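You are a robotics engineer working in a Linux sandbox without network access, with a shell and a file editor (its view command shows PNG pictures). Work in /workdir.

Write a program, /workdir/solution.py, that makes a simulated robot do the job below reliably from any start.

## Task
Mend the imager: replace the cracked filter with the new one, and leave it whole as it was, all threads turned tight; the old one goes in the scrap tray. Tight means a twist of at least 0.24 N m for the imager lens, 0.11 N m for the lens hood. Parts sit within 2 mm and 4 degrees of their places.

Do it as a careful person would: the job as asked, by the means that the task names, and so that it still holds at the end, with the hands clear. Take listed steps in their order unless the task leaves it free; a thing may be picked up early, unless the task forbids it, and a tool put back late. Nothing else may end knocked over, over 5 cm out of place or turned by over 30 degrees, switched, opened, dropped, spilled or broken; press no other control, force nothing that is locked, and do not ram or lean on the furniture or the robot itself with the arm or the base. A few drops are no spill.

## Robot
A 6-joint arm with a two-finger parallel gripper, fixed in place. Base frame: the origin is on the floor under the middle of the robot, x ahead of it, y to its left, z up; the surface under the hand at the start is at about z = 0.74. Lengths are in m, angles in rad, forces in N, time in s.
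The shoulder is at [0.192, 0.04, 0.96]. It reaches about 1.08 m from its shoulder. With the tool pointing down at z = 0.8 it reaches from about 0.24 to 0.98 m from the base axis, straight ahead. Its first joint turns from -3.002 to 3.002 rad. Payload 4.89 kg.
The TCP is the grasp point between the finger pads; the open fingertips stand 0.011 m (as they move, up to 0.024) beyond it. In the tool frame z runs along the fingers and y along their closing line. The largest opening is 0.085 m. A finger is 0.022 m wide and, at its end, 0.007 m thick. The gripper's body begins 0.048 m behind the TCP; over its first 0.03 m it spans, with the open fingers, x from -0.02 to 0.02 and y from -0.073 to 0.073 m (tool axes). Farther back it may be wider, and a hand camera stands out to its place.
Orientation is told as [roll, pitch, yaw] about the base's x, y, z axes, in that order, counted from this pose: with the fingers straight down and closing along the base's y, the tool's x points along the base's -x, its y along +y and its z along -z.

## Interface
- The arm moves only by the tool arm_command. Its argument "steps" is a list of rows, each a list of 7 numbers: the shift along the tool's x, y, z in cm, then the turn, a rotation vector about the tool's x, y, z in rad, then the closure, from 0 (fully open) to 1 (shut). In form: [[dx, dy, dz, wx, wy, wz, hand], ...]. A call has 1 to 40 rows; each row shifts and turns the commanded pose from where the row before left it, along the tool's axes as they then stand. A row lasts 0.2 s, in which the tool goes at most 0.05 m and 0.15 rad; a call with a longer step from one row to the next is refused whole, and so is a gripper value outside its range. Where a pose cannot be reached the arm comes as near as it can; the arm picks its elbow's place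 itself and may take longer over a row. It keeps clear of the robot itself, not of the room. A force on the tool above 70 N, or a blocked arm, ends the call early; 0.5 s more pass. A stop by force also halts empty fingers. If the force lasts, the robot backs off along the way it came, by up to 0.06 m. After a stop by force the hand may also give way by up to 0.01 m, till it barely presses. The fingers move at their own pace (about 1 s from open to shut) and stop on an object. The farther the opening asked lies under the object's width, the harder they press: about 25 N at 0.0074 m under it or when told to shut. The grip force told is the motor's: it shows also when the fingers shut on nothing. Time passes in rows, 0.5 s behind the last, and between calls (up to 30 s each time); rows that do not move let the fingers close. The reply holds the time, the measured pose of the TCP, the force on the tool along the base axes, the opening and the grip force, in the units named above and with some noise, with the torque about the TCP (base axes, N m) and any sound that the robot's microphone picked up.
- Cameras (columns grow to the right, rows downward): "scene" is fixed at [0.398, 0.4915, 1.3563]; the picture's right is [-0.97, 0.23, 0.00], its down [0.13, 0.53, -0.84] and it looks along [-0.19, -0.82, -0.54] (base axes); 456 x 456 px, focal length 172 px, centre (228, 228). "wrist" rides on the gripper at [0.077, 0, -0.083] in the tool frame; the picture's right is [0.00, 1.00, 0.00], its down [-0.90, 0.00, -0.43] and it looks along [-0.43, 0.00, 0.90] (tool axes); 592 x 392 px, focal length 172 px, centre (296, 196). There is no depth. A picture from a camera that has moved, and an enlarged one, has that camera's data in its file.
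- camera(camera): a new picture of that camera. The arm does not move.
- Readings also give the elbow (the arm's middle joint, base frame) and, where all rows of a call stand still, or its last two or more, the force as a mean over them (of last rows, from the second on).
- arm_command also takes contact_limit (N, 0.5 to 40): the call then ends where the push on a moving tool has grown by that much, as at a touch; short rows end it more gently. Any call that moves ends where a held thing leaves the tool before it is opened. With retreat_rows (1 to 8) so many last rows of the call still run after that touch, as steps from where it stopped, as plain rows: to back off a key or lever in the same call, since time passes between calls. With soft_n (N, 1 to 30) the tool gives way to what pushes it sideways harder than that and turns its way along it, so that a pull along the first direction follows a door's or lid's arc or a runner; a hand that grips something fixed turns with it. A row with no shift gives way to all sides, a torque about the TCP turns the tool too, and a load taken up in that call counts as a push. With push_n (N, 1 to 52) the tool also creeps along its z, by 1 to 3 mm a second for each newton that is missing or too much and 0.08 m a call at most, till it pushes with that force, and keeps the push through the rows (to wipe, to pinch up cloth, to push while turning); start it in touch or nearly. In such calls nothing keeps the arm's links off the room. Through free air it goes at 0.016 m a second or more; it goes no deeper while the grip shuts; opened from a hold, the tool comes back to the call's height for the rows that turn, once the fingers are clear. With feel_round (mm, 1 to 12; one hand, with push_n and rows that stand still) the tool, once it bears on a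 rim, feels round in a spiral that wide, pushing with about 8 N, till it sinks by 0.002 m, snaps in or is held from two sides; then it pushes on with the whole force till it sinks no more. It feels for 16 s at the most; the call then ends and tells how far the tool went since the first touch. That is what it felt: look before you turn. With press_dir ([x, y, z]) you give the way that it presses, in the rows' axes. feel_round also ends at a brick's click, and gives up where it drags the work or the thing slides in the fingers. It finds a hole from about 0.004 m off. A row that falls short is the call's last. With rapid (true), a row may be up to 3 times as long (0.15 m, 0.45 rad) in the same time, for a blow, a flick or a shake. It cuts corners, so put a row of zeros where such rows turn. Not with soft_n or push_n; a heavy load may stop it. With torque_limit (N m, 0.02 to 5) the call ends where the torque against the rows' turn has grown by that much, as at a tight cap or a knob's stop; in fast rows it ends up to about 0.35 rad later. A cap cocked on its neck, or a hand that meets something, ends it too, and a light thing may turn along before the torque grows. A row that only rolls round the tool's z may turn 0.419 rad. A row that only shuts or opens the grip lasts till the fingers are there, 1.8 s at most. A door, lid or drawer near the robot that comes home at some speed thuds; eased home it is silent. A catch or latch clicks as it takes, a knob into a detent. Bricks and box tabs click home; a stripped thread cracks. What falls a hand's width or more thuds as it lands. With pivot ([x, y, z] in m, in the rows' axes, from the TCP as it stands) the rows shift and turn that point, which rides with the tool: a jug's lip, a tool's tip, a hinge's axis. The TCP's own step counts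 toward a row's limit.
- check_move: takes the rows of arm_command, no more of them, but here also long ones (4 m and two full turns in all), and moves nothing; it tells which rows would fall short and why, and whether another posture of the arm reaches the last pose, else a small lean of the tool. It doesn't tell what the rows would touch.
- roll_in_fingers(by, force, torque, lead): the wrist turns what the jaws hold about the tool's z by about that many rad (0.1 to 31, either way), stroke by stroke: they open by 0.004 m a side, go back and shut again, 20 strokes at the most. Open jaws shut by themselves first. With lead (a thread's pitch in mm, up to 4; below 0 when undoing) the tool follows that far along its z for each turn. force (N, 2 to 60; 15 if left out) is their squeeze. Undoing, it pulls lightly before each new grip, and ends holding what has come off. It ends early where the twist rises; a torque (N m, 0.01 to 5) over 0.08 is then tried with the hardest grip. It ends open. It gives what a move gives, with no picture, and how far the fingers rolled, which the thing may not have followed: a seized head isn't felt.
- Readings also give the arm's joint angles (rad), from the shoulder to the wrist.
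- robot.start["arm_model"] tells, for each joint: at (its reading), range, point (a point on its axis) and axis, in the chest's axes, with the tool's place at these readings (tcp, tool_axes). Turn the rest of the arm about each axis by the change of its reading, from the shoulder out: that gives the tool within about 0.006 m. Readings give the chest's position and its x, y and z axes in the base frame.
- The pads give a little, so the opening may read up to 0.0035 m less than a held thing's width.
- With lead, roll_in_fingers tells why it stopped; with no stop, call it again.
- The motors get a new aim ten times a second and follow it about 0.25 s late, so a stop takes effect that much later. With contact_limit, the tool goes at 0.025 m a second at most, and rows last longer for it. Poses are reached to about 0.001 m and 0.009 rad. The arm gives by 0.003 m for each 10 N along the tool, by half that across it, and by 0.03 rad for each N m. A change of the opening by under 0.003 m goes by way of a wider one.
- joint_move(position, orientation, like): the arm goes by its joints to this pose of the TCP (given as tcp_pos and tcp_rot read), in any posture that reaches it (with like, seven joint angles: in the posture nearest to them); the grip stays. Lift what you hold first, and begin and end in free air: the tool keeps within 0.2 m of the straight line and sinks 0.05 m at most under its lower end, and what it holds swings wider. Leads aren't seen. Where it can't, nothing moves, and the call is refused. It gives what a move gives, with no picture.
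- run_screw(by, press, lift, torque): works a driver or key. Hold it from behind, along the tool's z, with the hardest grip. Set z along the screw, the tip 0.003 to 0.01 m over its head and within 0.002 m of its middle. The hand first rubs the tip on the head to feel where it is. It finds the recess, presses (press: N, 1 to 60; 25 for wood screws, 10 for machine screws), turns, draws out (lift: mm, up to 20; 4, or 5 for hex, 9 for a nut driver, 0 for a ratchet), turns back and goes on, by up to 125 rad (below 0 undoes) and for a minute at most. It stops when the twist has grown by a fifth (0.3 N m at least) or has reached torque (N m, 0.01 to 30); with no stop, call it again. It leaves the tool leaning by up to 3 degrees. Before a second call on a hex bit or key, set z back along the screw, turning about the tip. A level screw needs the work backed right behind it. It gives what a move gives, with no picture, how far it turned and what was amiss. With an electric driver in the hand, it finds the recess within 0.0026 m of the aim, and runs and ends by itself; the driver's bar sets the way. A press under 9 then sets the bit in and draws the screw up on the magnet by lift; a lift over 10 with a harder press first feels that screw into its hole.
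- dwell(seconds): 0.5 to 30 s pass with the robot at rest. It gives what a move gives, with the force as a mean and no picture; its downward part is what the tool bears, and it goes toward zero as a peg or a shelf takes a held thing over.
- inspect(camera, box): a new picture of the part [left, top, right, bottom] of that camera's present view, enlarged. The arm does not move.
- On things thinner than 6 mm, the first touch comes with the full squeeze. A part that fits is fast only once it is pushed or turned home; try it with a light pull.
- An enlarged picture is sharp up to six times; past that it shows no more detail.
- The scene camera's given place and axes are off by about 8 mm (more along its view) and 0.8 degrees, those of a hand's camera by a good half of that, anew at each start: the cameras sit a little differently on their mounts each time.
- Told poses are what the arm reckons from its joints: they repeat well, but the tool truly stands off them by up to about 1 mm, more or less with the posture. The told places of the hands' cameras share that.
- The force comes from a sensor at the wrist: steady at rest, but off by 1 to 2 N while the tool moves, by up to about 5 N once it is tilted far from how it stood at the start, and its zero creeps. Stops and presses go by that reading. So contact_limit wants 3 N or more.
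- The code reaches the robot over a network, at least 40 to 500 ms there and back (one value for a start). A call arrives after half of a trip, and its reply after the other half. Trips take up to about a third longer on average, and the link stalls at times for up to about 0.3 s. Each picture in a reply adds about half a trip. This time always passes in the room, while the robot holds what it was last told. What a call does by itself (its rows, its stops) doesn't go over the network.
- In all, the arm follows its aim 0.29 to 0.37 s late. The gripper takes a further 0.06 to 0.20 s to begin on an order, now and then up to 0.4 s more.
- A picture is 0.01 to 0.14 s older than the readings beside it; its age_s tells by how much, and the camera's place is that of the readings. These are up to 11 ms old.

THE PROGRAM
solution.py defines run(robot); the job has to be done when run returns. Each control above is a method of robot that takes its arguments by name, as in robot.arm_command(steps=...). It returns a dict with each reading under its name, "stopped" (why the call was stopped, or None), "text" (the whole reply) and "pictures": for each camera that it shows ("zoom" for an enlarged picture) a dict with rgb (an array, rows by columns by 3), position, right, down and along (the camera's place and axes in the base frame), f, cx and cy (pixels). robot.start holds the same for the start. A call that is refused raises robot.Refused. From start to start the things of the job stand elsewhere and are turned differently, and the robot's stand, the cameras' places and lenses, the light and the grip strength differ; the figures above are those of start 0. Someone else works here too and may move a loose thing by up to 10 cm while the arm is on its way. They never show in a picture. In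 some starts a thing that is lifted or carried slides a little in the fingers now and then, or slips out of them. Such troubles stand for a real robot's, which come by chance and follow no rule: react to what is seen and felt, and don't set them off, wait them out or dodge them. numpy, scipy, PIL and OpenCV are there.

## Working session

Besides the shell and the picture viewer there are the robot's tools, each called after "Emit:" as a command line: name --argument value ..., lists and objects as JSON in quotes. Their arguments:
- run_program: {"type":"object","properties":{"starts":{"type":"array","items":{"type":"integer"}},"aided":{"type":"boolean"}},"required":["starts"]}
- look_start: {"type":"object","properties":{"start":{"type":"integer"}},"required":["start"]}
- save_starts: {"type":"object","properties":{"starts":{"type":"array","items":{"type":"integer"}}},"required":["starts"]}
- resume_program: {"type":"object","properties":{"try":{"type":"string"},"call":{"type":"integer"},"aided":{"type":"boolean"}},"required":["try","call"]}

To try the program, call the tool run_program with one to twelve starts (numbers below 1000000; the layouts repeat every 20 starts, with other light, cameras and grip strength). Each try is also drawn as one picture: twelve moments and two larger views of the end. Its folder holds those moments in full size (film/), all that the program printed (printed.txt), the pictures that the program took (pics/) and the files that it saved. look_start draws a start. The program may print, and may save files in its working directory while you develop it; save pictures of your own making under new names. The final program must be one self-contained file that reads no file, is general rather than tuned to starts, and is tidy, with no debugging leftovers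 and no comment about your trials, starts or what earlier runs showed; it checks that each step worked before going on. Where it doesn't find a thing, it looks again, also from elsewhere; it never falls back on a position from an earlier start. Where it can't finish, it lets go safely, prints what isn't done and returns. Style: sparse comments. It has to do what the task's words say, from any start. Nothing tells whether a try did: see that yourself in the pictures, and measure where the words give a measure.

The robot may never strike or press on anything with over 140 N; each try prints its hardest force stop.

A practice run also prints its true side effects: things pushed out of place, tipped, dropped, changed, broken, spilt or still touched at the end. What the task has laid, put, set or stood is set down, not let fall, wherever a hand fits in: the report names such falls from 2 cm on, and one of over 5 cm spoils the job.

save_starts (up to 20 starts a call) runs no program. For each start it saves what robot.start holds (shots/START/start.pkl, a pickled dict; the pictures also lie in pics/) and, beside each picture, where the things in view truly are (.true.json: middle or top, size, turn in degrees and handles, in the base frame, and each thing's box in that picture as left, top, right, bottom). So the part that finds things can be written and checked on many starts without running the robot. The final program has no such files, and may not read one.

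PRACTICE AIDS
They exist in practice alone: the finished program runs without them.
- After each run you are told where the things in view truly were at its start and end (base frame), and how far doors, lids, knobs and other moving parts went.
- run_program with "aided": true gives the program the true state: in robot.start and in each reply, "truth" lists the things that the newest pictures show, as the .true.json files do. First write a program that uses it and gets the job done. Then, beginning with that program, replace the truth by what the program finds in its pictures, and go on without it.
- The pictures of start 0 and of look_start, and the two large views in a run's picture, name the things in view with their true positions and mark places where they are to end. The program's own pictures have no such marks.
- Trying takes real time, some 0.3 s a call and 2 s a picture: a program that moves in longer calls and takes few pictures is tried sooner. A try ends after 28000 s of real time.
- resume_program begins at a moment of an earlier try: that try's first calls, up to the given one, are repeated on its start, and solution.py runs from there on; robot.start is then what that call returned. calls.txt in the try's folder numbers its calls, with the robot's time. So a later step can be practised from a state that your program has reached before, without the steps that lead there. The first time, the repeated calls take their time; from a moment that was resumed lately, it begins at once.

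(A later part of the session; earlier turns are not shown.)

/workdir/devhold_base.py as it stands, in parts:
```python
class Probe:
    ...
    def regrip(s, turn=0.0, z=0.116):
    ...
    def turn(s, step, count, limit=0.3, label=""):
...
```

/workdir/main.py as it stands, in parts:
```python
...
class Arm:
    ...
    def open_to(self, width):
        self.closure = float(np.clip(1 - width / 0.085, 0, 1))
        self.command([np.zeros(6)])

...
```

```bash
cd /workdir && cat > endsheet.py <<'E'
import sys,glob,cv2,numpy as np
ims=[]
for d in sorted(glob.glob(f'runs/{sys.argv[1]}_start*')):
    im=cv2.imread(d+'/film.png')[600:,640:]
    im=cv2.resize(im,(480,300),interpolation=cv2.INTER_AREA); cv2.putText(im,d.split('start')[1],(20,25),0,0.8,(0,255,0),2); ims.append(im)
while len(ims)%4: ims.append(ims[0]*0)
cv2.imwrite('v/a.png',np.vstack([np.hstack(ims[i:i+4]) for i in range(0,len(ims),4)]))
E
python endsheet.py 048; cmp main.py solution.py && echo same
```

```text
same
```

View /workdir/v/a.png

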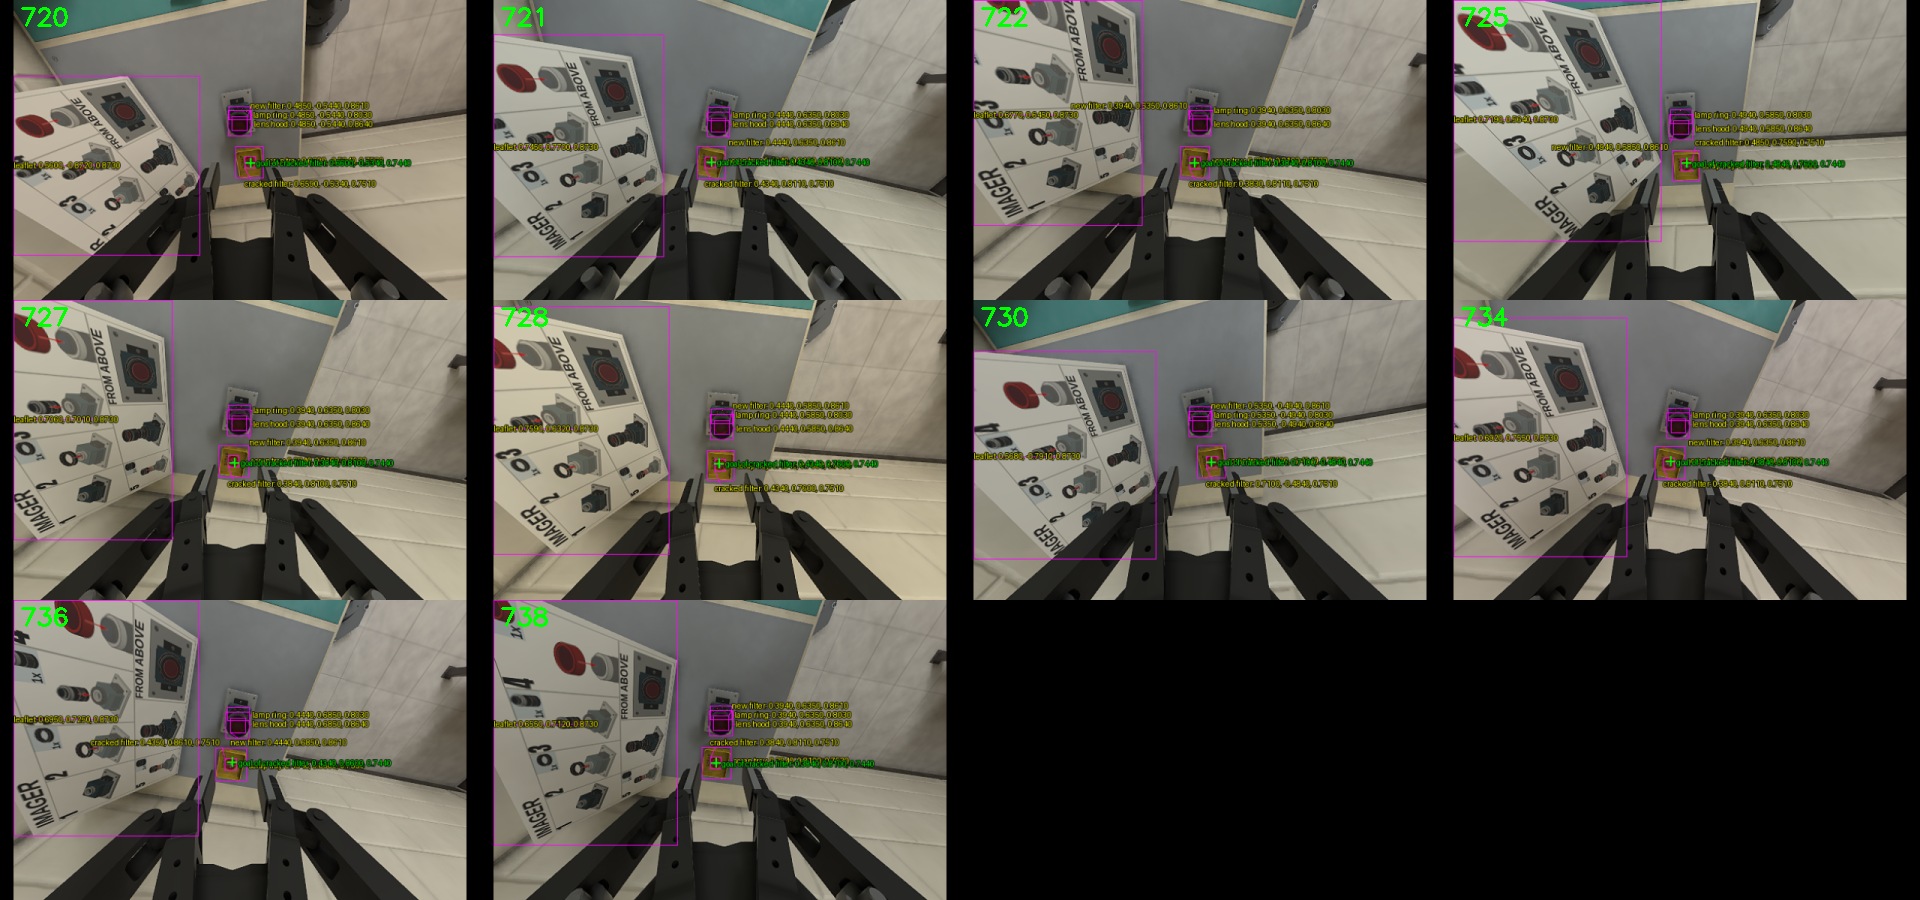

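Emit:
run_program --starts '[803,804,806,809,811,812,813,815,817,819]'

```text
start 803: the program ran to its end; ended at 454 s after 175 calls; force stops 0; side effects: none; picture: runs/049_start803/film.png
truly, at the start (base frame, m): new filter middle [0.413, 0.515, 0.747], turned -130.0 degrees; lamp ring middle [0.444, 0.685, 0.803], turned -90.0 degrees; imager lens middle [0.444, 0.685, 0.832], turned -90.0 degrees; lens hood middle [0.444, 0.685, 0.864], turned -90.0 degrees; scrap tray inside top [0.434, 0.86, 0.744], turned 90.0 degrees
truly, at the end (base frame, m): new filter middle [0.444, 0.685, 0.861], turned -133.0 degrees; lamp ring middle [0.444, 0.685, 0.803], turned -90.0 degrees; imager lens middle [0.444, 0.685, 0.832], turned -90.0 degrees; lens hood middle [0.444, 0.685, 0.864], turned 10.0 degrees; cracked filter middle [0.434, 0.861, 0.751], turned 115.0 degrees; scrap tray inside top [0.434, 0.86, 0.744], turned 90.0 degrees; scrap tray middle [0.434, 0.86, 0.753], turned -90.0 degrees; leaflet middle [0.766, 0.721, 0.873], turned -81.0 degrees
truly, parts that move: brown mailer left inner wall turns from 90 (shut) to 0 (open) degrees: 0 at the start, 0 to 0 on the way, 0 at the end; brown mailer left wall top turns from 90 (shut) to 0 (open) degrees: -0 at the start, -0 to -0 on the way, -0 at the end; brown mailer left lid wing turns from 90 (shut) to 0 (open) degrees: 0 at the start, 0 to 0 on the way, 0 at the end; brown mailer left back ear turns from 90 (shut) to 0 (open) degrees: 0 at the start, 0 to 0 on the way, 0 at the end; brown mailer left outer wall turns from 90 (shut) to 0 (open) degrees: -0 at the start, -0 to -0 on the way, -0 at the end; brown mailer left front ear turns from 90 (shut) to 0 (open)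 degrees: -0 at the start, -0 to -0 on the way, -0 at the end; brown mailer back wall turns from 90 (shut) to 0 (open) degrees: -0 at the start, -0 to -0 on the way, -0 at the end

start 804: the program ran to its end; ended at 523 s after 190 calls; force stops 0; side effects: none; picture: runs/049_start804/film.png
truly, at the start (base frame, m): new filter middle [0.527, 0.711, 0.747], turned 173.0 degrees; lamp ring middle [0.444, 0.635, 0.803], turned -90.0 degrees; imager lens middle [0.444, 0.635, 0.832], turned -90.0 degrees; lens hood middle [0.444, 0.635, 0.864], turned -90.0 degrees; brown mailer left lid wing middle [0.542, 0.172, 0.741], turned to 0.0 degrees (shut 90.0, open 0.0); brown mailer left back ear middle [0.463, 0.18, 0.741], turned to 0.0 degrees (shut 90.0, open 0.0); loan battery middle [0.514, 0.333, 0.753], turned -2.0 degrees; brown mailer lid middle [0.541, 0.065, 0.741], turned to -0.0 degrees (shut 90.0, open 0.0); brown mailer back wall middle [0.465, 0.065, 0.741], turned to -0.0 degrees (shut 90.0, open 0.0); brown mailer left outer wall middle [0.388, 0.187, 0.741], turned to -0.0 degrees (shut 90.0, open 0.0); brown mailer left wall top middle [0.388, 0.215, 0.741], turned to -0.0 degrees (shut 90.0, open 0.0); brown mailer tuck flap middle [0.614, 0.065, 0.741], turned to -0.0 degrees (shut 90.0, open 0.0); brown mailer left inner wall middle [0.388, 0.243, 0.741], turned to 0.0 degrees (shut 90.0, open 0.0); brown mailer middle [0.388, 0.065, 0.741], turned -90.0 degrees; leaflet middle [0.803, 0.065, 0.873], turned -90.0 degrees; brown mailer left front ear middle [0.313, 0.18, 0.741], turned to -0.0 degrees (shut 90.0, open 0.0)
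truly, at the end (base frame, m): new filter middle [0.444, 0.635, 0.861], turned 166.0 degrees; lamp ring middle [0.444, 0.635, 0.803], turned -90.0 degrees; imager lens middle [0.444, 0.635, 0.832], turned -90.0 degrees; lens hood middle [0.444, 0.635, 0.864], turned 22.0 degrees; cracked filter middle [0.434, 0.812, 0.751], turned -116.0 degrees; scrap tray inside top [0.434, 0.81, 0.744], turned 90.0 degrees; scrap tray middle [0.434, 0.81, 0.753], turned -90.0 degrees; leaflet middle [0.735, 0.675, 0.873], turned -101.0 degrees
truly, parts that move: brown mailer left lid wing turns from 90 (shut) to 0 (open) degrees: 0 at the start, 0 to 0 on the way, 0 at the end; brown mailer left back ear turns from 90 (shut) to 0 (open) degrees: 0 at the start, 0 to 0 on the way, 0 at the end; brown mailer lid turns from 90 (shut) to 0 (open) degrees: -0 at the start, -0 to -0 on the way, -0 at the end; brown mailer back wall turns from 90 (shut) to 0 (open) degrees: -0 at the start, -0 to -0 on the way, -0 at the end; brown mailer left outer wall turns from 90 (shut) to 0 (open) degrees: -0 at the start, -0 to -0 on the way, -0 at the end; brown mailer left wall top turns from 90 (shut) to 0 (open) degrees: -0 at the start, -0 to -0 on the way, -0 at the end; brown mailer tuck flap turns from 90 (shut) to 0 (open) degrees: -0 at the start, -0 to -0 on the way, -0 at the end; brown mailer left inner wall turns from 90 (shut) to 0 (open) degrees: 0 at the start, 0 to 0 on the way, 0 at the end
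Trouble while trying to seat the new filter: the new filter is not in the fingers

start 806: the program ran to its end; ended at 470 s after 166 calls; force stops 0; side effects: none; picture: runs/049_start806/film.png
truly, at the start (base frame, m): new filter middle [0.289, 0.654, 0.747], turned -85.0 degrees; lamp ring middle [0.394, 0.585, 0.803], turned -90.0 degrees; imager lens middle [0.394, 0.585, 0.832], turned -90.0 degrees; lens hood middle [0.394, 0.585, 0.864], turned -90.0 degrees; cracked filter middle [0.394, 0.585, 0.861], turned -90.0 degrees; scrap tray inside top [0.384, 0.76, 0.744], turned 90.0 degrees; loan battery middle [0.464, 0.283, 0.753], turned -2.0 degrees; brown mailer left inner wall middle [0.338, 0.193, 0.741], turned to 0.0 degrees (shut 90.0, open 0.0); brown mailer left wall top middle [0.338, 0.165, 0.741], turned to -0.0 degrees (shut 90.0, open 0.0); brown mailer left outer wall middle [0.338, 0.137, 0.741], turned to -0.0 degrees (shut 90.0, open 0.0); brown mailer left front ear middle [0.263, 0.13, 0.741], turned to -0.0 degrees (shut 90.0, open 0.0); brown mailer left back ear middle [0.413, 0.13, 0.741], turned to 0.0 degrees (shut 90.0, open 0.0)
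truly, at the end (base frame, m): new filter middle [0.394, 0.585, 0.861], turned -87.0 degrees; lamp ring middle [0.394, 0.585, 0.803], turned -90.0 degrees; imager lens middle [0.394, 0.585, 0.832], turned -90.0 degrees; lens hood middle [0.394, 0.585, 0.864], turned 3.0 degrees; cracked filter middle [0.384, 0.761, 0.751], turned -98.0 degrees; scrap tray inside top [0.384, 0.76, 0.744], turned 90.0 degrees; scrap tray middle [0.384, 0.76, 0.753], turned -90.0 degrees; leaflet middle [0.698, 0.695, 0.873], turned -77.0 degrees
truly, parts that move: brown mailer left inner wall turns from 90 (shut) to 0 (open) degrees: 0 at the start, 0 to 0 on the way, 0 at the end; brown mailer left wall top turns from 90 (shut) to 0 (open) degrees: -0 at the start, -0 to -0 on the way, -0 at the end; brown mailer left outer wall turns from 90 (shut) to 0 (open) degrees: -0 at the start, -0 to -0 on the way, -0 at the end; brown mailer left front ear turns from 90 (shut) to 0 (open) degrees: -0 at the start, -0 to -0 on the way, -0 at the end; brown mailer left back ear turns from 90 (shut) to 0 (open) degrees: 0 at the start, 0 to 0 on the way, 0 at the end; brown mailer left lid wing turns from 90 (shut) to 0 (open) degrees: 0 at the start, 0 to 0 on the way, 0 at the end

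start 809: the program ran to its end; ended at 799 s after 246 calls; force stops 0; side effects: none; picture: runs/049_start809/film.png
truly, at the start (base frame, m): new filter middle [0.39, 0.747, 0.747], turned 91.0 degrees; lamp ring middle [0.494, 0.685, 0.803], turned -90.0 degrees; imager lens middle [0.494, 0.685, 0.832], turned -90.0 degrees; lens hood middle [0.494, 0.685, 0.864], turned -90.0 degrees; cracked filter middle [0.494, 0.685, 0.861], turned -90.0 degrees; scrap tray inside top [0.484, 0.86, 0.744], turned 90.0 degrees; brown mailer left inner wall middle [0.438, 0.293, 0.741], turned to 0.0 degrees (shut 90.0, open 0.0); loan battery middle [0.564, 0.383, 0.753], turned -2.0 degrees; brown mailer left wall top middle [0.438, 0.265, 0.741], turned to -0.0 degrees (shut 90.0, open 0.0); brown mailer left front ear middle [0.363, 0.23, 0.741], turned to -0.0 degrees (shut 90.0, open 0.0)
truly, at the end (base frame, m): new filter middle [0.494, 0.685, 0.861], turned 90.0 degrees; lamp ring middle [0.494, 0.685, 0.803], turned -90.0 degrees; imager lens middle [0.494, 0.685, 0.832], turned -90.0 degrees; lens hood middle [0.494, 0.685, 0.864], turned 88.0 degrees; cracked filter middle [0.483, 0.861, 0.751], turned -78.0 degrees; scrap tray inside top [0.484, 0.86, 0.744], turned 90.0 degrees; leaflet middle [0.719, 0.81, 0.873], turned -77.0 degrees; scrap tray middle [0.484, 0.86, 0.753], turned -90.0 degrees
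truly, parts that move: brown mailer left inner wall turns from 90 (shut) to 0 (open) degrees: 0 at the start, 0 to 0 on the way, 0 at the end; brown mailer left wall top turns from 90 (shut) to 0 (open) degrees: -0 at the start, -0 to -0 on the way, -0 at the end; brown mailer left front ear turns from 90 (shut) to 0 (open) degrees: -0 at the start, -0 to -0 on the way, -0 at the end; brown mailer left outer wall turns from 90 (shut) to 0 (open) degrees: -0 at the start, -0 to -0 on the way, -0 at the end; brown mailer left back ear turns from 90 (shut) to 0 (open) degrees: 0 at the start, 0 to 0 on the way, 0 at the end; brown mailer left lid wing turns from 90 (shut) to 0 (open) degrees: 0 at the start, 0 to 0 on the way, 0 at the end; brown mailer front wall turns from 90 (shut) to 0 (open) degrees: 0 at the start, 0 to 0 on the way, 0 at the end
Trouble while trying to screw the hood on: the hood is slack just short of its stop, and is to be set on anew

start 811: the program ran to its end; ended at 432 s after 171 calls; force stops 0; side effects: none; picture: runs/049_start811/film.png
truly, at the start (base frame, m): new filter middle [0.507, 0.564, 0.747], turned 108.0 degrees; imager lens middle [0.394, 0.735, 0.832], turned -90.0 degrees; lens hood middle [0.394, 0.735, 0.864], turned -90.0 degrees; scrap tray inside top [0.271, 0.614, 0.744], turned 39.0 degrees; scrap tray middle [0.271, 0.614, 0.753], turned -141.0 degrees; brown mailer left front ear middle [0.263, 0.28, 0.741], turned to -0.0 degrees (shut 90.0, open 0.0)
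truly, at the end (base frame, m): new filter middle [0.394, 0.735, 0.861], turned 106.0 degrees; lamp ring middle [0.394, 0.735, 0.803], turned -90.0 degrees; imager lens middle [0.394, 0.735, 0.832], turned -90.0 degrees; lens hood middle [0.394, 0.735, 0.864], turned -14.0 degrees; cracked filter middle [0.272, 0.615, 0.751], turned -139.0 degrees; scrap tray inside top [0.271, 0.614, 0.744], turned 39.0 degrees; leaflet middle [0.569, 0.823, 0.873], turned -94.0 degrees; scrap tray middle [0.271, 0.614, 0.753], turned -141.0 degrees
truly, parts that move: brown mailer left front ear turns from 90 (shut) to 0 (open) degrees: -0 at the start, -0 to -0 on the way, -0 at the end; brown mailer left inner wall turns from 90 (shut) to 0 (open) degrees: 0 at the start, 0 to 0 on the way, 0 at the end; brown mailer left wall top turns from 90 (shut) to 0 (open) degrees: -0 at the start, -0 to -0 on the way, -0 at the end; brown mailer left outer wall turns from 90 (shut) to 0 (open) degrees: -0 at the start, -0 to -0 on the way, -0 at the end; brown mailer left back ear turns from 90 (shut) to 0 (open) degrees: 0 at the start, 0 to 0 on the way, 0 at the end; brown mailer left lid wing turns from 90 (shut) to 0 (open) degrees: 0 at the start, 0 to 0 on the way, 0 at the end; brown mailer back wall turns from 90 (shut) to 0 (open) degrees: -0 at the start, -0 to -0 on the way, -0 at the end; brown mailer lid turns from 90 (shut) to 0 (open) degrees: -0 at the start, -0 to -0 on the way, -0 at the end

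start 812: the program ran to its end; ended at 430 s after 174 calls; force stops 0; side effects: none; picture: runs/049_start812/film.png
truly, at the start (base frame, m): new filter middle [0.503, 0.517, 0.747], turned 150.0 degrees; lamp ring middle [0.494, 0.635, 0.803], turned -90.0 degrees; imager lens middle [0.494, 0.635, 0.832], turned -90.0 degrees; lens hood middle [0.494, 0.635, 0.864], turned -90.0 degrees; scrap tray inside top [0.398, 0.621, 0.744], turned 94.0 degrees
truly, at the end (base frame, m): new filter middle [0.494, 0.635, 0.861], turned 150.0 degrees; lamp ring middle [0.494, 0.635, 0.803], turned -90.0 degrees; imager lens middle [0.494, 0.635, 0.832], turned -90.0 degrees; lens hood middle [0.494, 0.635, 0.864], turned 22.0 degrees; cracked filter middle [0.4, 0.622, 0.751], turned -135.0 degrees; scrap tray inside top [0.398, 0.621, 0.744], turned 94.0 degrees; scrap tray middle [0.398, 0.621, 0.753], turned -86.0 degrees; leaflet middle [0.712, 0.749, 0.873], turned -102.0 degrees
truly, parts that move: brown mailer left inner wall turns from 90 (shut) to 0 (open) degrees: 0 at the start, 0 to 0 on the way, 0 at the end; brown mailer left wall top turns from 90 (shut) to 0 (open) degrees: -0 at the start, -0 to -0 on the way, -0 at the end; brown mailer left outer wall turns from 90 (shut) to 0 (open) degrees: -0 at the start, -0 to -0 on the way, -0 at the end; brown mailer left front ear turns from 90 (shut) to 0 (open) degrees: -0 at the start, -0 to -0 on the way, -0 at the end; brown mailer left back ear turns from 90 (shut) to 0 (open) degrees: 0 at the start, 0 to 0 on the way, 0 at the end; brown mailer left lid wing turns from 90 (shut) to 0 (open) degrees: 0 at the start, 0 to 0 on the way, 0 at the end; brown mailer front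 wall turns from 90 (shut) to 0 (open) degrees: 0 at the start, 0 to 0 on the way, 0 at the end

start 813: the program ran to its end; ended at 492 s after 163 calls; force stops 0; side effects: none; picture: runs/049_start813/film.png
truly, at the start (base frame, m): new filter middle [0.548, 0.566, 0.747], turned -40.0 degrees; lamp ring middle [0.444, 0.585, 0.803], turned -90.0 degrees; imager lens middle [0.444, 0.585, 0.832], turned -90.0 degrees; lens hood middle [0.444, 0.585, 0.864], turned -90.0 degrees; cracked filter middle [0.444, 0.585, 0.861], turned -90.0 degrees; scrap tray inside top [0.434, 0.76, 0.744], turned 90.0 degrees
truly, at the end (base frame, m): new filter middle [0.444, 0.585, 0.861], turned -42.0 degrees; lamp ring middle [0.444, 0.585, 0.803], turned -90.0 degrees; imager lens middle [0.444, 0.585, 0.832], turned -90.0 degrees; lens hood middle [0.444, 0.585, 0.864], turned 22.0 degrees; cracked filter middle [0.434, 0.761, 0.751], turned -99.0 degrees; scrap tray inside top [0.434, 0.76, 0.744], turned 90.0 degrees; scrap tray middle [0.434, 0.76, 0.753], turned -90.0 degrees; leaflet middle [0.748, 0.627, 0.873], turned -100.0 degrees
truly, parts that move: brown mailer left inner wall turns from 90 (shut) to 0 (open) degrees: 0 at the start, 0 to 0 on the way, 0 at the end; brown mailer left wall top turns from 90 (shut) to 0 (open) degrees: -0 at the start, -0 to -0 on the way, -0 at the end; brown mailer left outer wall turns from 90 (shut) to 0 (open) degrees: -0 at the start, -0 to -0 on the way, -0 at the end; brown mailer left front ear turns from 90 (shut) to 0 (open) degrees: -0 at the start, -0 to -0 on the way, -0 at the end; brown mailer left back ear turns from 90 (shut) to 0 (open) degrees: 0 at the start, 0 to 0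 on the way, 0 at the end; brown mailer left lid wing turns from 90 (shut) to 0 (open) degrees: 0 at the start, 0 to 0 on the way, 0 at the end; brown mailer front wall turns from 90 (shut) to 0 (open) degrees: 0 at the start, 0 to 0 on the way, 0 at the end

start 815: the program ran to its end; ended at 433 s after 179 calls; force stops 0; side effects: none; picture: runs/049_start815/film.png
truly, at the start (base frame, m): new filter middle [0.271, 0.491, 0.747], turned -44.0 degrees; lamp ring middle [0.394, 0.635, 0.803], turned -90.0 degrees; imager lens middle [0.394, 0.635, 0.832], turned -90.0 degrees; lens hood middle [0.394, 0.635, 0.864], turned -90.0 degrees; cracked filter middle [0.394, 0.635, 0.861], turned -90.0 degrees; scrap tray inside top [0.384, 0.81, 0.744], turned 90.0 degrees
truly, at the end (base frame, m): new filter middle [0.394, 0.635, 0.861], turned -44.0 degrees; lamp ring middle [0.394, 0.635, 0.803], turned -90.0 degrees; imager lens middle [0.394, 0.635, 0.832], turned -90.0 degrees; lens hood middle [0.394, 0.635, 0.864], turned 11.0 degrees; cracked filter middle [0.385, 0.811, 0.751], turned -107.0 degrees; scrap tray inside top [0.384, 0.81, 0.744], turned 90.0 degrees; leaflet middle [0.632, 0.54, 0.873], turned -91.0 degrees; scrap tray middle [0.384, 0.81, 0.753], turned -90.0 degrees
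truly, parts that move: brown mailer left inner wall turns from 90 (shut) to 0 (open) degrees: 0 at the start, 0 to 0 on the way, 0 at the end; brown mailer left wall top turns from 90 (shut) to 0 (open) degrees: -0 at the start, -0 to -0 on the way, -0 at the end; brown mailer left back ear turns from 90 (shut) to 0 (open) degrees: 0 at the start, 0 to 0 on the way, 0 at the end; brown mailer left outer wall turns from 90 (shut) to 0 (open) degrees: -0 at the start, -0 to -0 on the way, -0 at the end; brown mailer left lid wing turns from 90 (shut) to 0 (open) degrees: 0 at the start, 0 to 0 on the way, 0 at the end; brown mailer left front ear turns from 90 (shut) to 0 (open) degrees: -0 at the start, -0 to -0 on the way, -0 at the end; brown mailer back wall turns from 90 (shut) to 0 (open) degrees: -0 at the start, -0 to -0 on the way, -0 at the end; brown mailer front wall turns from 90 (shut) to 0 (open) degrees: 0 at the start, 0 to 0 on the way, 0 at the end

start 817: the program ran to its end; ended at 470 s after 176 calls; force stops 0; side effects: none; picture: runs/049_start817/film.png
truly, at the start (base frame, m): new filter middle [0.281, 0.67, 0.747], turned -130.0 degrees; lamp ring middle [0.394, 0.735, 0.803], turned -90.0 degrees; imager lens middle [0.394, 0.735, 0.832], turned -90.0 degrees; lens hood middle [0.394, 0.735, 0.864], turned -90.0 degrees; cracked filter middle [0.394, 0.735, 0.861], turned -90.0 degrees; scrap tray inside top [0.384, 0.91, 0.744], turned 90.0 degrees; loan battery middle [0.464, 0.433, 0.753], turned -2.0 degrees; brown mailer left inner wall middle [0.338, 0.343, 0.741], turned to 0.0 degrees (shut 90.0, open 0.0); brown mailer left wall top middle [0.338, 0.315, 0.741], turned to -0.0 degrees (shut 90.0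, open 0.0); brown mailer left outer wall middle [0.338, 0.287, 0.741], turned to -0.0 degrees (shut 90.0, open 0.0); brown mailer left back ear middle [0.413, 0.28, 0.741], turned to 0.0 degrees (shut 90.0, open 0.0); brown mailer left front ear middle [0.263, 0.28, 0.741], turned to -0.0 degrees (shut 90.0, open 0.0); brown mailer left lid wing middle [0.492, 0.272, 0.741], turned to 0.0 degrees (shut 90.0, open 0.0); brown mailer middle [0.338, 0.165, 0.741], turned -90.0 degrees; brown mailer back wall middle [0.415, 0.165, 0.741], turned to -0.0 degrees (shut 90.0, open 0.0); brown mailer front wall middle [0.261, 0.165, 0.741], turned to 0.0 degrees (shut 90.0, open 0.0)
truly, at the end (base frame, m): new filter middle [0.394, 0.735, 0.861], turned -134.0 degrees; lamp ring middle [0.394, 0.735, 0.803], turned -90.0 degrees; imager lens middle [0.394, 0.735, 0.832], turned -90.0 degrees; lens hood middle [0.394, 0.735, 0.864], turned 10.0 degrees; cracked filter middle [0.385, 0.911, 0.751], turned 105.0 degrees; scrap tray inside top [0.384, 0.91, 0.744], turned 90.0 degrees; leaflet middle [0.615, 0.804, 0.873], turned -70.0 degrees; scrap tray middle [0.384, 0.91, 0.753], turned -90.0 degrees; loan battery middle [0.464, 0.433, 0.753], turned -2.0 degrees
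truly, parts that move: brown mailer left inner wall turns from 90 (shut) to 0 (open) degrees: 0 at the start, 0 to 0 on the way, 0 at the end; brown mailer left wall top turns from 90 (shut) to 0 (open) degrees: -0 at the start, -0 to -0 on the way, -0 at the end; brown mailer left outer wall turns from 90 (shut) to 0 (open) degrees: -0 at the start, -0 to -0 on the way, -0 at the end; brown mailer left back ear turns from 90 (shut) to 0 (open) degrees: 0 at the start, 0 to 0 on the way, 0 at the end; brown mailer left front ear turns from 90 (shut) to 0 (open) degrees: -0 at the start, -0 to -0 on the way, -0 at the end; brown mailer left lid wing turns from 90 (shut) to 0 (open) degrees: 0 at the start, 0 to 0 on the way, 0 at the end; brown mailer back wall turns from 90 (shut) to 0 (open) degrees: -0 at the start, -0 to -0 on the way, -0 at the end; brown mailer front wall turns from 90 (shut) to 0 (open) degrees: 0 at the start, 0 to 0 on the way, 0 at the end

start 819: the program ran to its end; ended at 646 s after 303 calls; force stops 0; side effects: none; picture: runs/049_start819/film.png
truly, at the start (base frame, m): new filter middle [0.34, 0.475, 0.747], turned -70.0 degrees; lamp ring middle [0.444, 0.635, 0.803], turned -90.0 degrees; imager lens middle [0.444, 0.635, 0.832], turned -90.0 degrees; lens hood middle [0.444, 0.635, 0.864], turned -90.0 degrees
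truly, at the end (base frame, m): new filter middle [0.444, 0.635, 0.861], turned 2.0 degrees; lamp ring middle [0.444, 0.635, 0.803], turned -90.0 degrees; imager lens middle [0.444, 0.635, 0.832], turned -90.0 degrees; lens hood middle [0.444, 0.635, 0.864], turned -82.0 degrees; cracked filter middle [0.435, 0.811, 0.751], turned -51.0 degrees; scrap tray inside top [0.434, 0.81, 0.744], turned 90.0 degrees; leaflet middle [0.654, 0.609, 0.873], turned -109.0 degrees; scrap tray middle [0.434, 0.81, 0.753], turned -90.0 degrees
truly, parts that move: brown mailer left inner wall turns from 90 (shut) to 0 (open) degrees: 0 at the start, 0 to 0 on the way, 0 at the end; brown mailer left wall top turns from 90 (shut) to 0 (open) degrees: -0 at the start, -0 to -0 on the way, -0 at the end; brown mailer left outer wall turns from 90 (shut) to 0 (open) degrees: -0 at the start, -0 to -0 on the way, -0 at the end; brown mailer left front ear turns from 90 (shut) to 0 (open) degrees: -0 at the start, -0 to -0 on the way, -0 at the end; brown mailer left back ear turns from 90 (shut) to 0 (open) degrees: 0 at the start, 0 to 0 on the way, 0 at the end; brown mailer left lid wing turns from 90 (shut) to 0 (open) degrees: 0 at the start, 0 to 0 on the way, 0 at the end; brown mailer front wall turns from 90 (shut) to 0 (open) degrees: 0 at the start, 0 to 0 on the way, 0 at the end; brown mailer back wall turns from 90 (shut) to 0 (open) degrees: -0 at the start, -0 to -0 on the way, -0 at the end
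Trouble while trying to scrap the old filter: stopped in row 7: the held thing left the tool; the commanded pose is now the measured one
Trouble while trying to scrap the old filter: stopped in row 1: the held thing left the tool; the commanded pose is now the measured one
Trouble while trying to seat the new filter: the new filter is not in the fingers
Trouble while trying to seat the new filter: stopped in row 8: the held thing left the tool; the commanded pose is now the measured one
```

```bash
cd /workdir && python endsheet.py 049; cat runs/04[89]_start*/printed.txt | cut -c1-100 | sort | uniq -c; cat main.py devhold_base.py > solution.py; cat >> solution.py <<'E'
def run(robot):
    p = Probe(robot)
    p.regrip(-0.5)
    p.turn(0.006, 12, limit=0.26, label="on")
    p.turn(-0.012, 10, label="undo")
    p.arm.open_to(0.066)
E
```

```text
      1 Trouble while trying to scrap the old filter: stopped in row 1: the held thing left the tool; the co
      1 Trouble while trying to scrap the old filter: stopped in row 7: the held thing left the tool; the co
      4 Trouble while trying to screw the hood on: the hood is slack just short of its stop, and is to be se
      1 Trouble while trying to seat the new filter: stopped in row 1: the held thing left the tool; the com
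      1 Trouble while trying to seat the new filter: stopped in row 6: the held thing left the tool; the com
      1 Trouble while trying to seat the new filter: stopped in row 8: the held thing left the tool; the com
      2 Trouble while trying to seat the new filter: the new filter is not in the fingers
      1 Trouble while trying to take the hood off: the hood is not in the fingers
```

View /workdir/v/a.png

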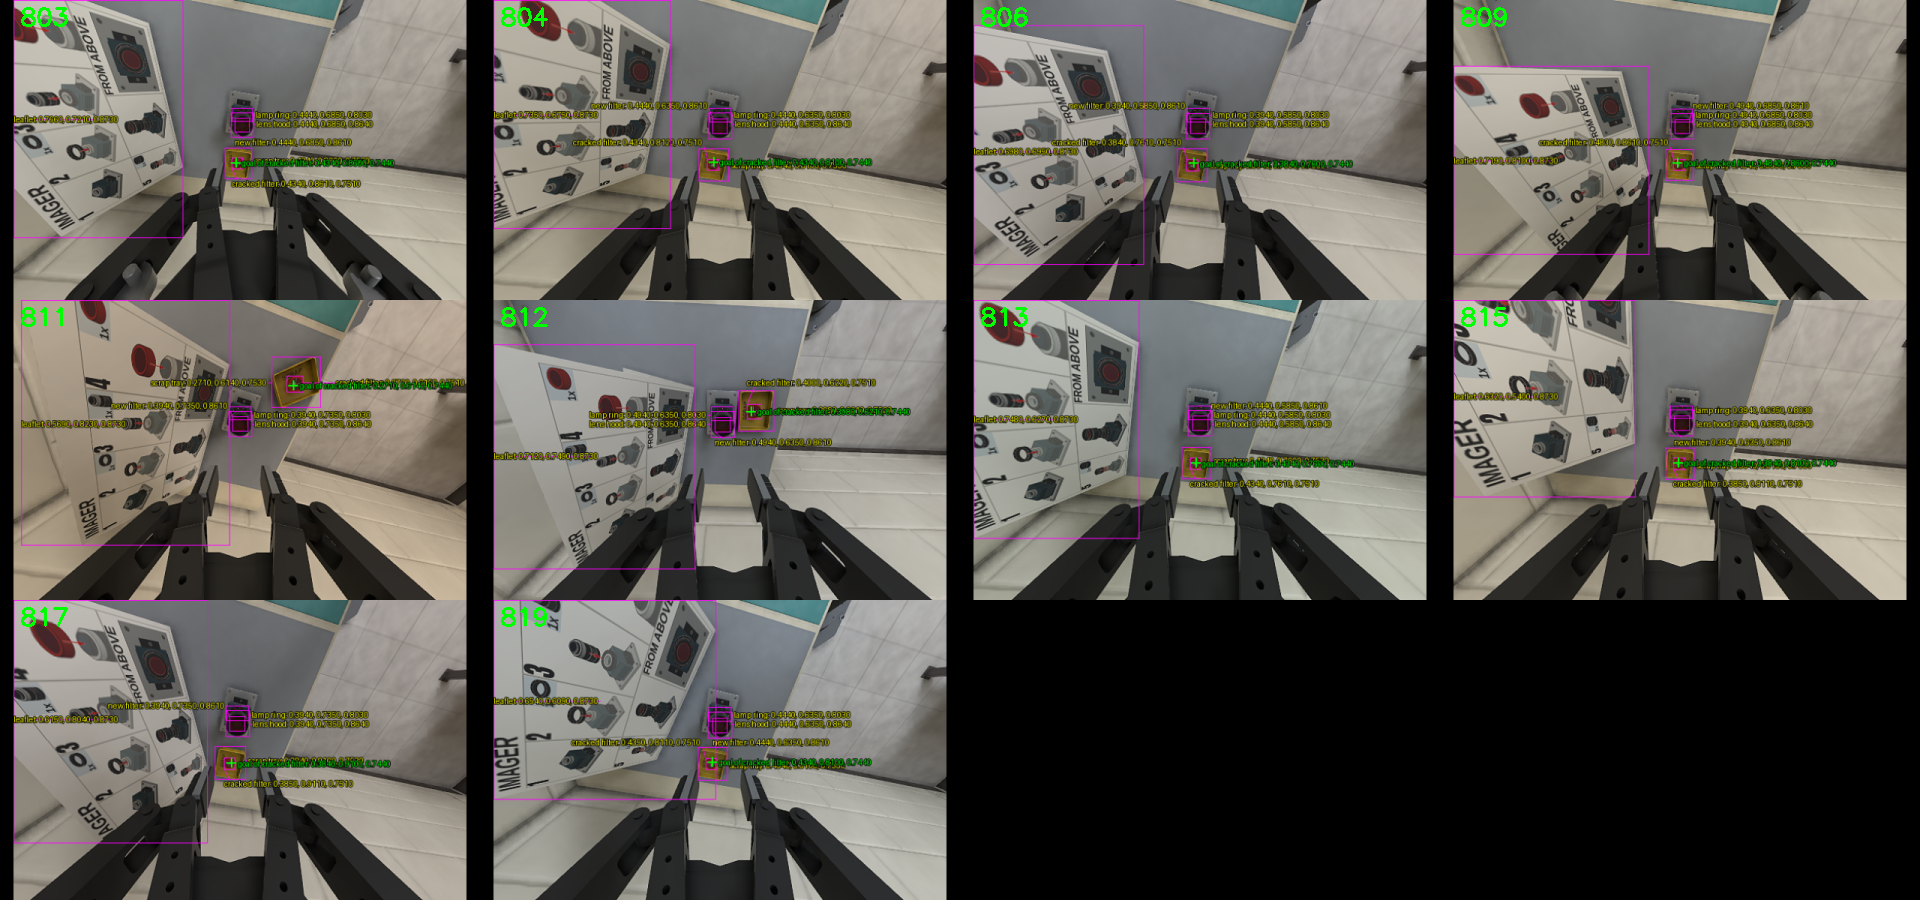

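Emit:
resume_program --try "049_start819" --call 303

```text
start 819: the program ran to its end; ended at 680 s after 19 calls; force stops 0; side effects: none; picture: runs/050_start819/film.png
truly, at the start (base frame, m): new filter middle [0.34, 0.475, 0.747], turned -70.0 degrees; lamp ring middle [0.444, 0.635, 0.803], turned -90.0 degrees; imager lens middle [0.444, 0.635, 0.832], turned -90.0 degrees; lens hood middle [0.444, 0.635, 0.864], turned -90.0 degrees
truly, at the end (base frame, m): new filter middle [0.444, 0.635, 0.861], turned 2.0 degrees; lamp ring middle [0.444, 0.635, 0.803], turned -90.0 degrees; imager lens middle [0.444, 0.635, 0.832], turned -90.0 degrees; lens hood middle [0.444, 0.635, 0.864], turned -77.0 degrees; cracked filter middle [0.435, 0.811, 0.751], turned -51.0 degrees; scrap tray inside top [0.434, 0.81, 0.744], turned 90.0 degrees; leaflet middle [0.654, 0.609, 0.873], turned -109.0 degrees; scrap tray middle [0.434, 0.81, 0.753], turned -90.0 degrees; loan battery middle [0.514, 0.333, 0.753], turned -2.0 degrees; brown mailer left inner wall middle [0.388, 0.243, 0.741], turned to 0.0 degrees (shut 90.0, open 0.0)
truly, parts that move: brown mailer left inner wall turns from 90 (shut) to 0 (open) degrees: 0 at the start, 0 to 0 on the way, 0 at the end; brown mailer left outer wall turns from 90 (shut) to 0 (open) degrees: -0 at the start, -0 to -0 on the way, -0 at the end; brown mailer left front ear turns from 90 (shut) to 0 (open) degrees: -0 at the start, -0 to -0 on the way, -0 at the end; brown mailer left back ear turns from 90 (shut) to 0 (open) degrees: 0 at the start, 0 to 0 on the way, 0 at the end; brown mailer left lid wing turns from 90 (shut) to 0 (open) degrees: 0 at the start, 0 to 0 on the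 way, 0 at the end; brown mailer front wall turns from 90 (shut) to 0 (open) degrees: 0 at the start, 0 to 0 on the way, 0 at the end; brown mailer back wall turns from 90 (shut) to 0 (open) degrees: -0 at the start, -0 to -0 on the way, -0 at the end; brown mailer lid turns from 90 (shut) to 0 (open) degrees: -0 at the start, -0 to -0 on the way, -0 at the end
on turn 0.006 by 4: 19 18 57 F [1.2, 0.7, 0.3] T [-0.13, 0.12, 0.58]
undo turn -0.012 by -105: 4 -17 -19 -18 -19 -19 -19 -20 -20 -18 F [0.4, 1.4, 0.6] T [-0.19, 0.07, -0.17]
```

```bash
cd /workdir && cp main.py solution.py && cmp solution.py runs/049_start819/solution.py && cmp solution.py runs/048_start720/solution.py && echo "solution.py is the tested file"
```

```text
solution.py is the tested file
```

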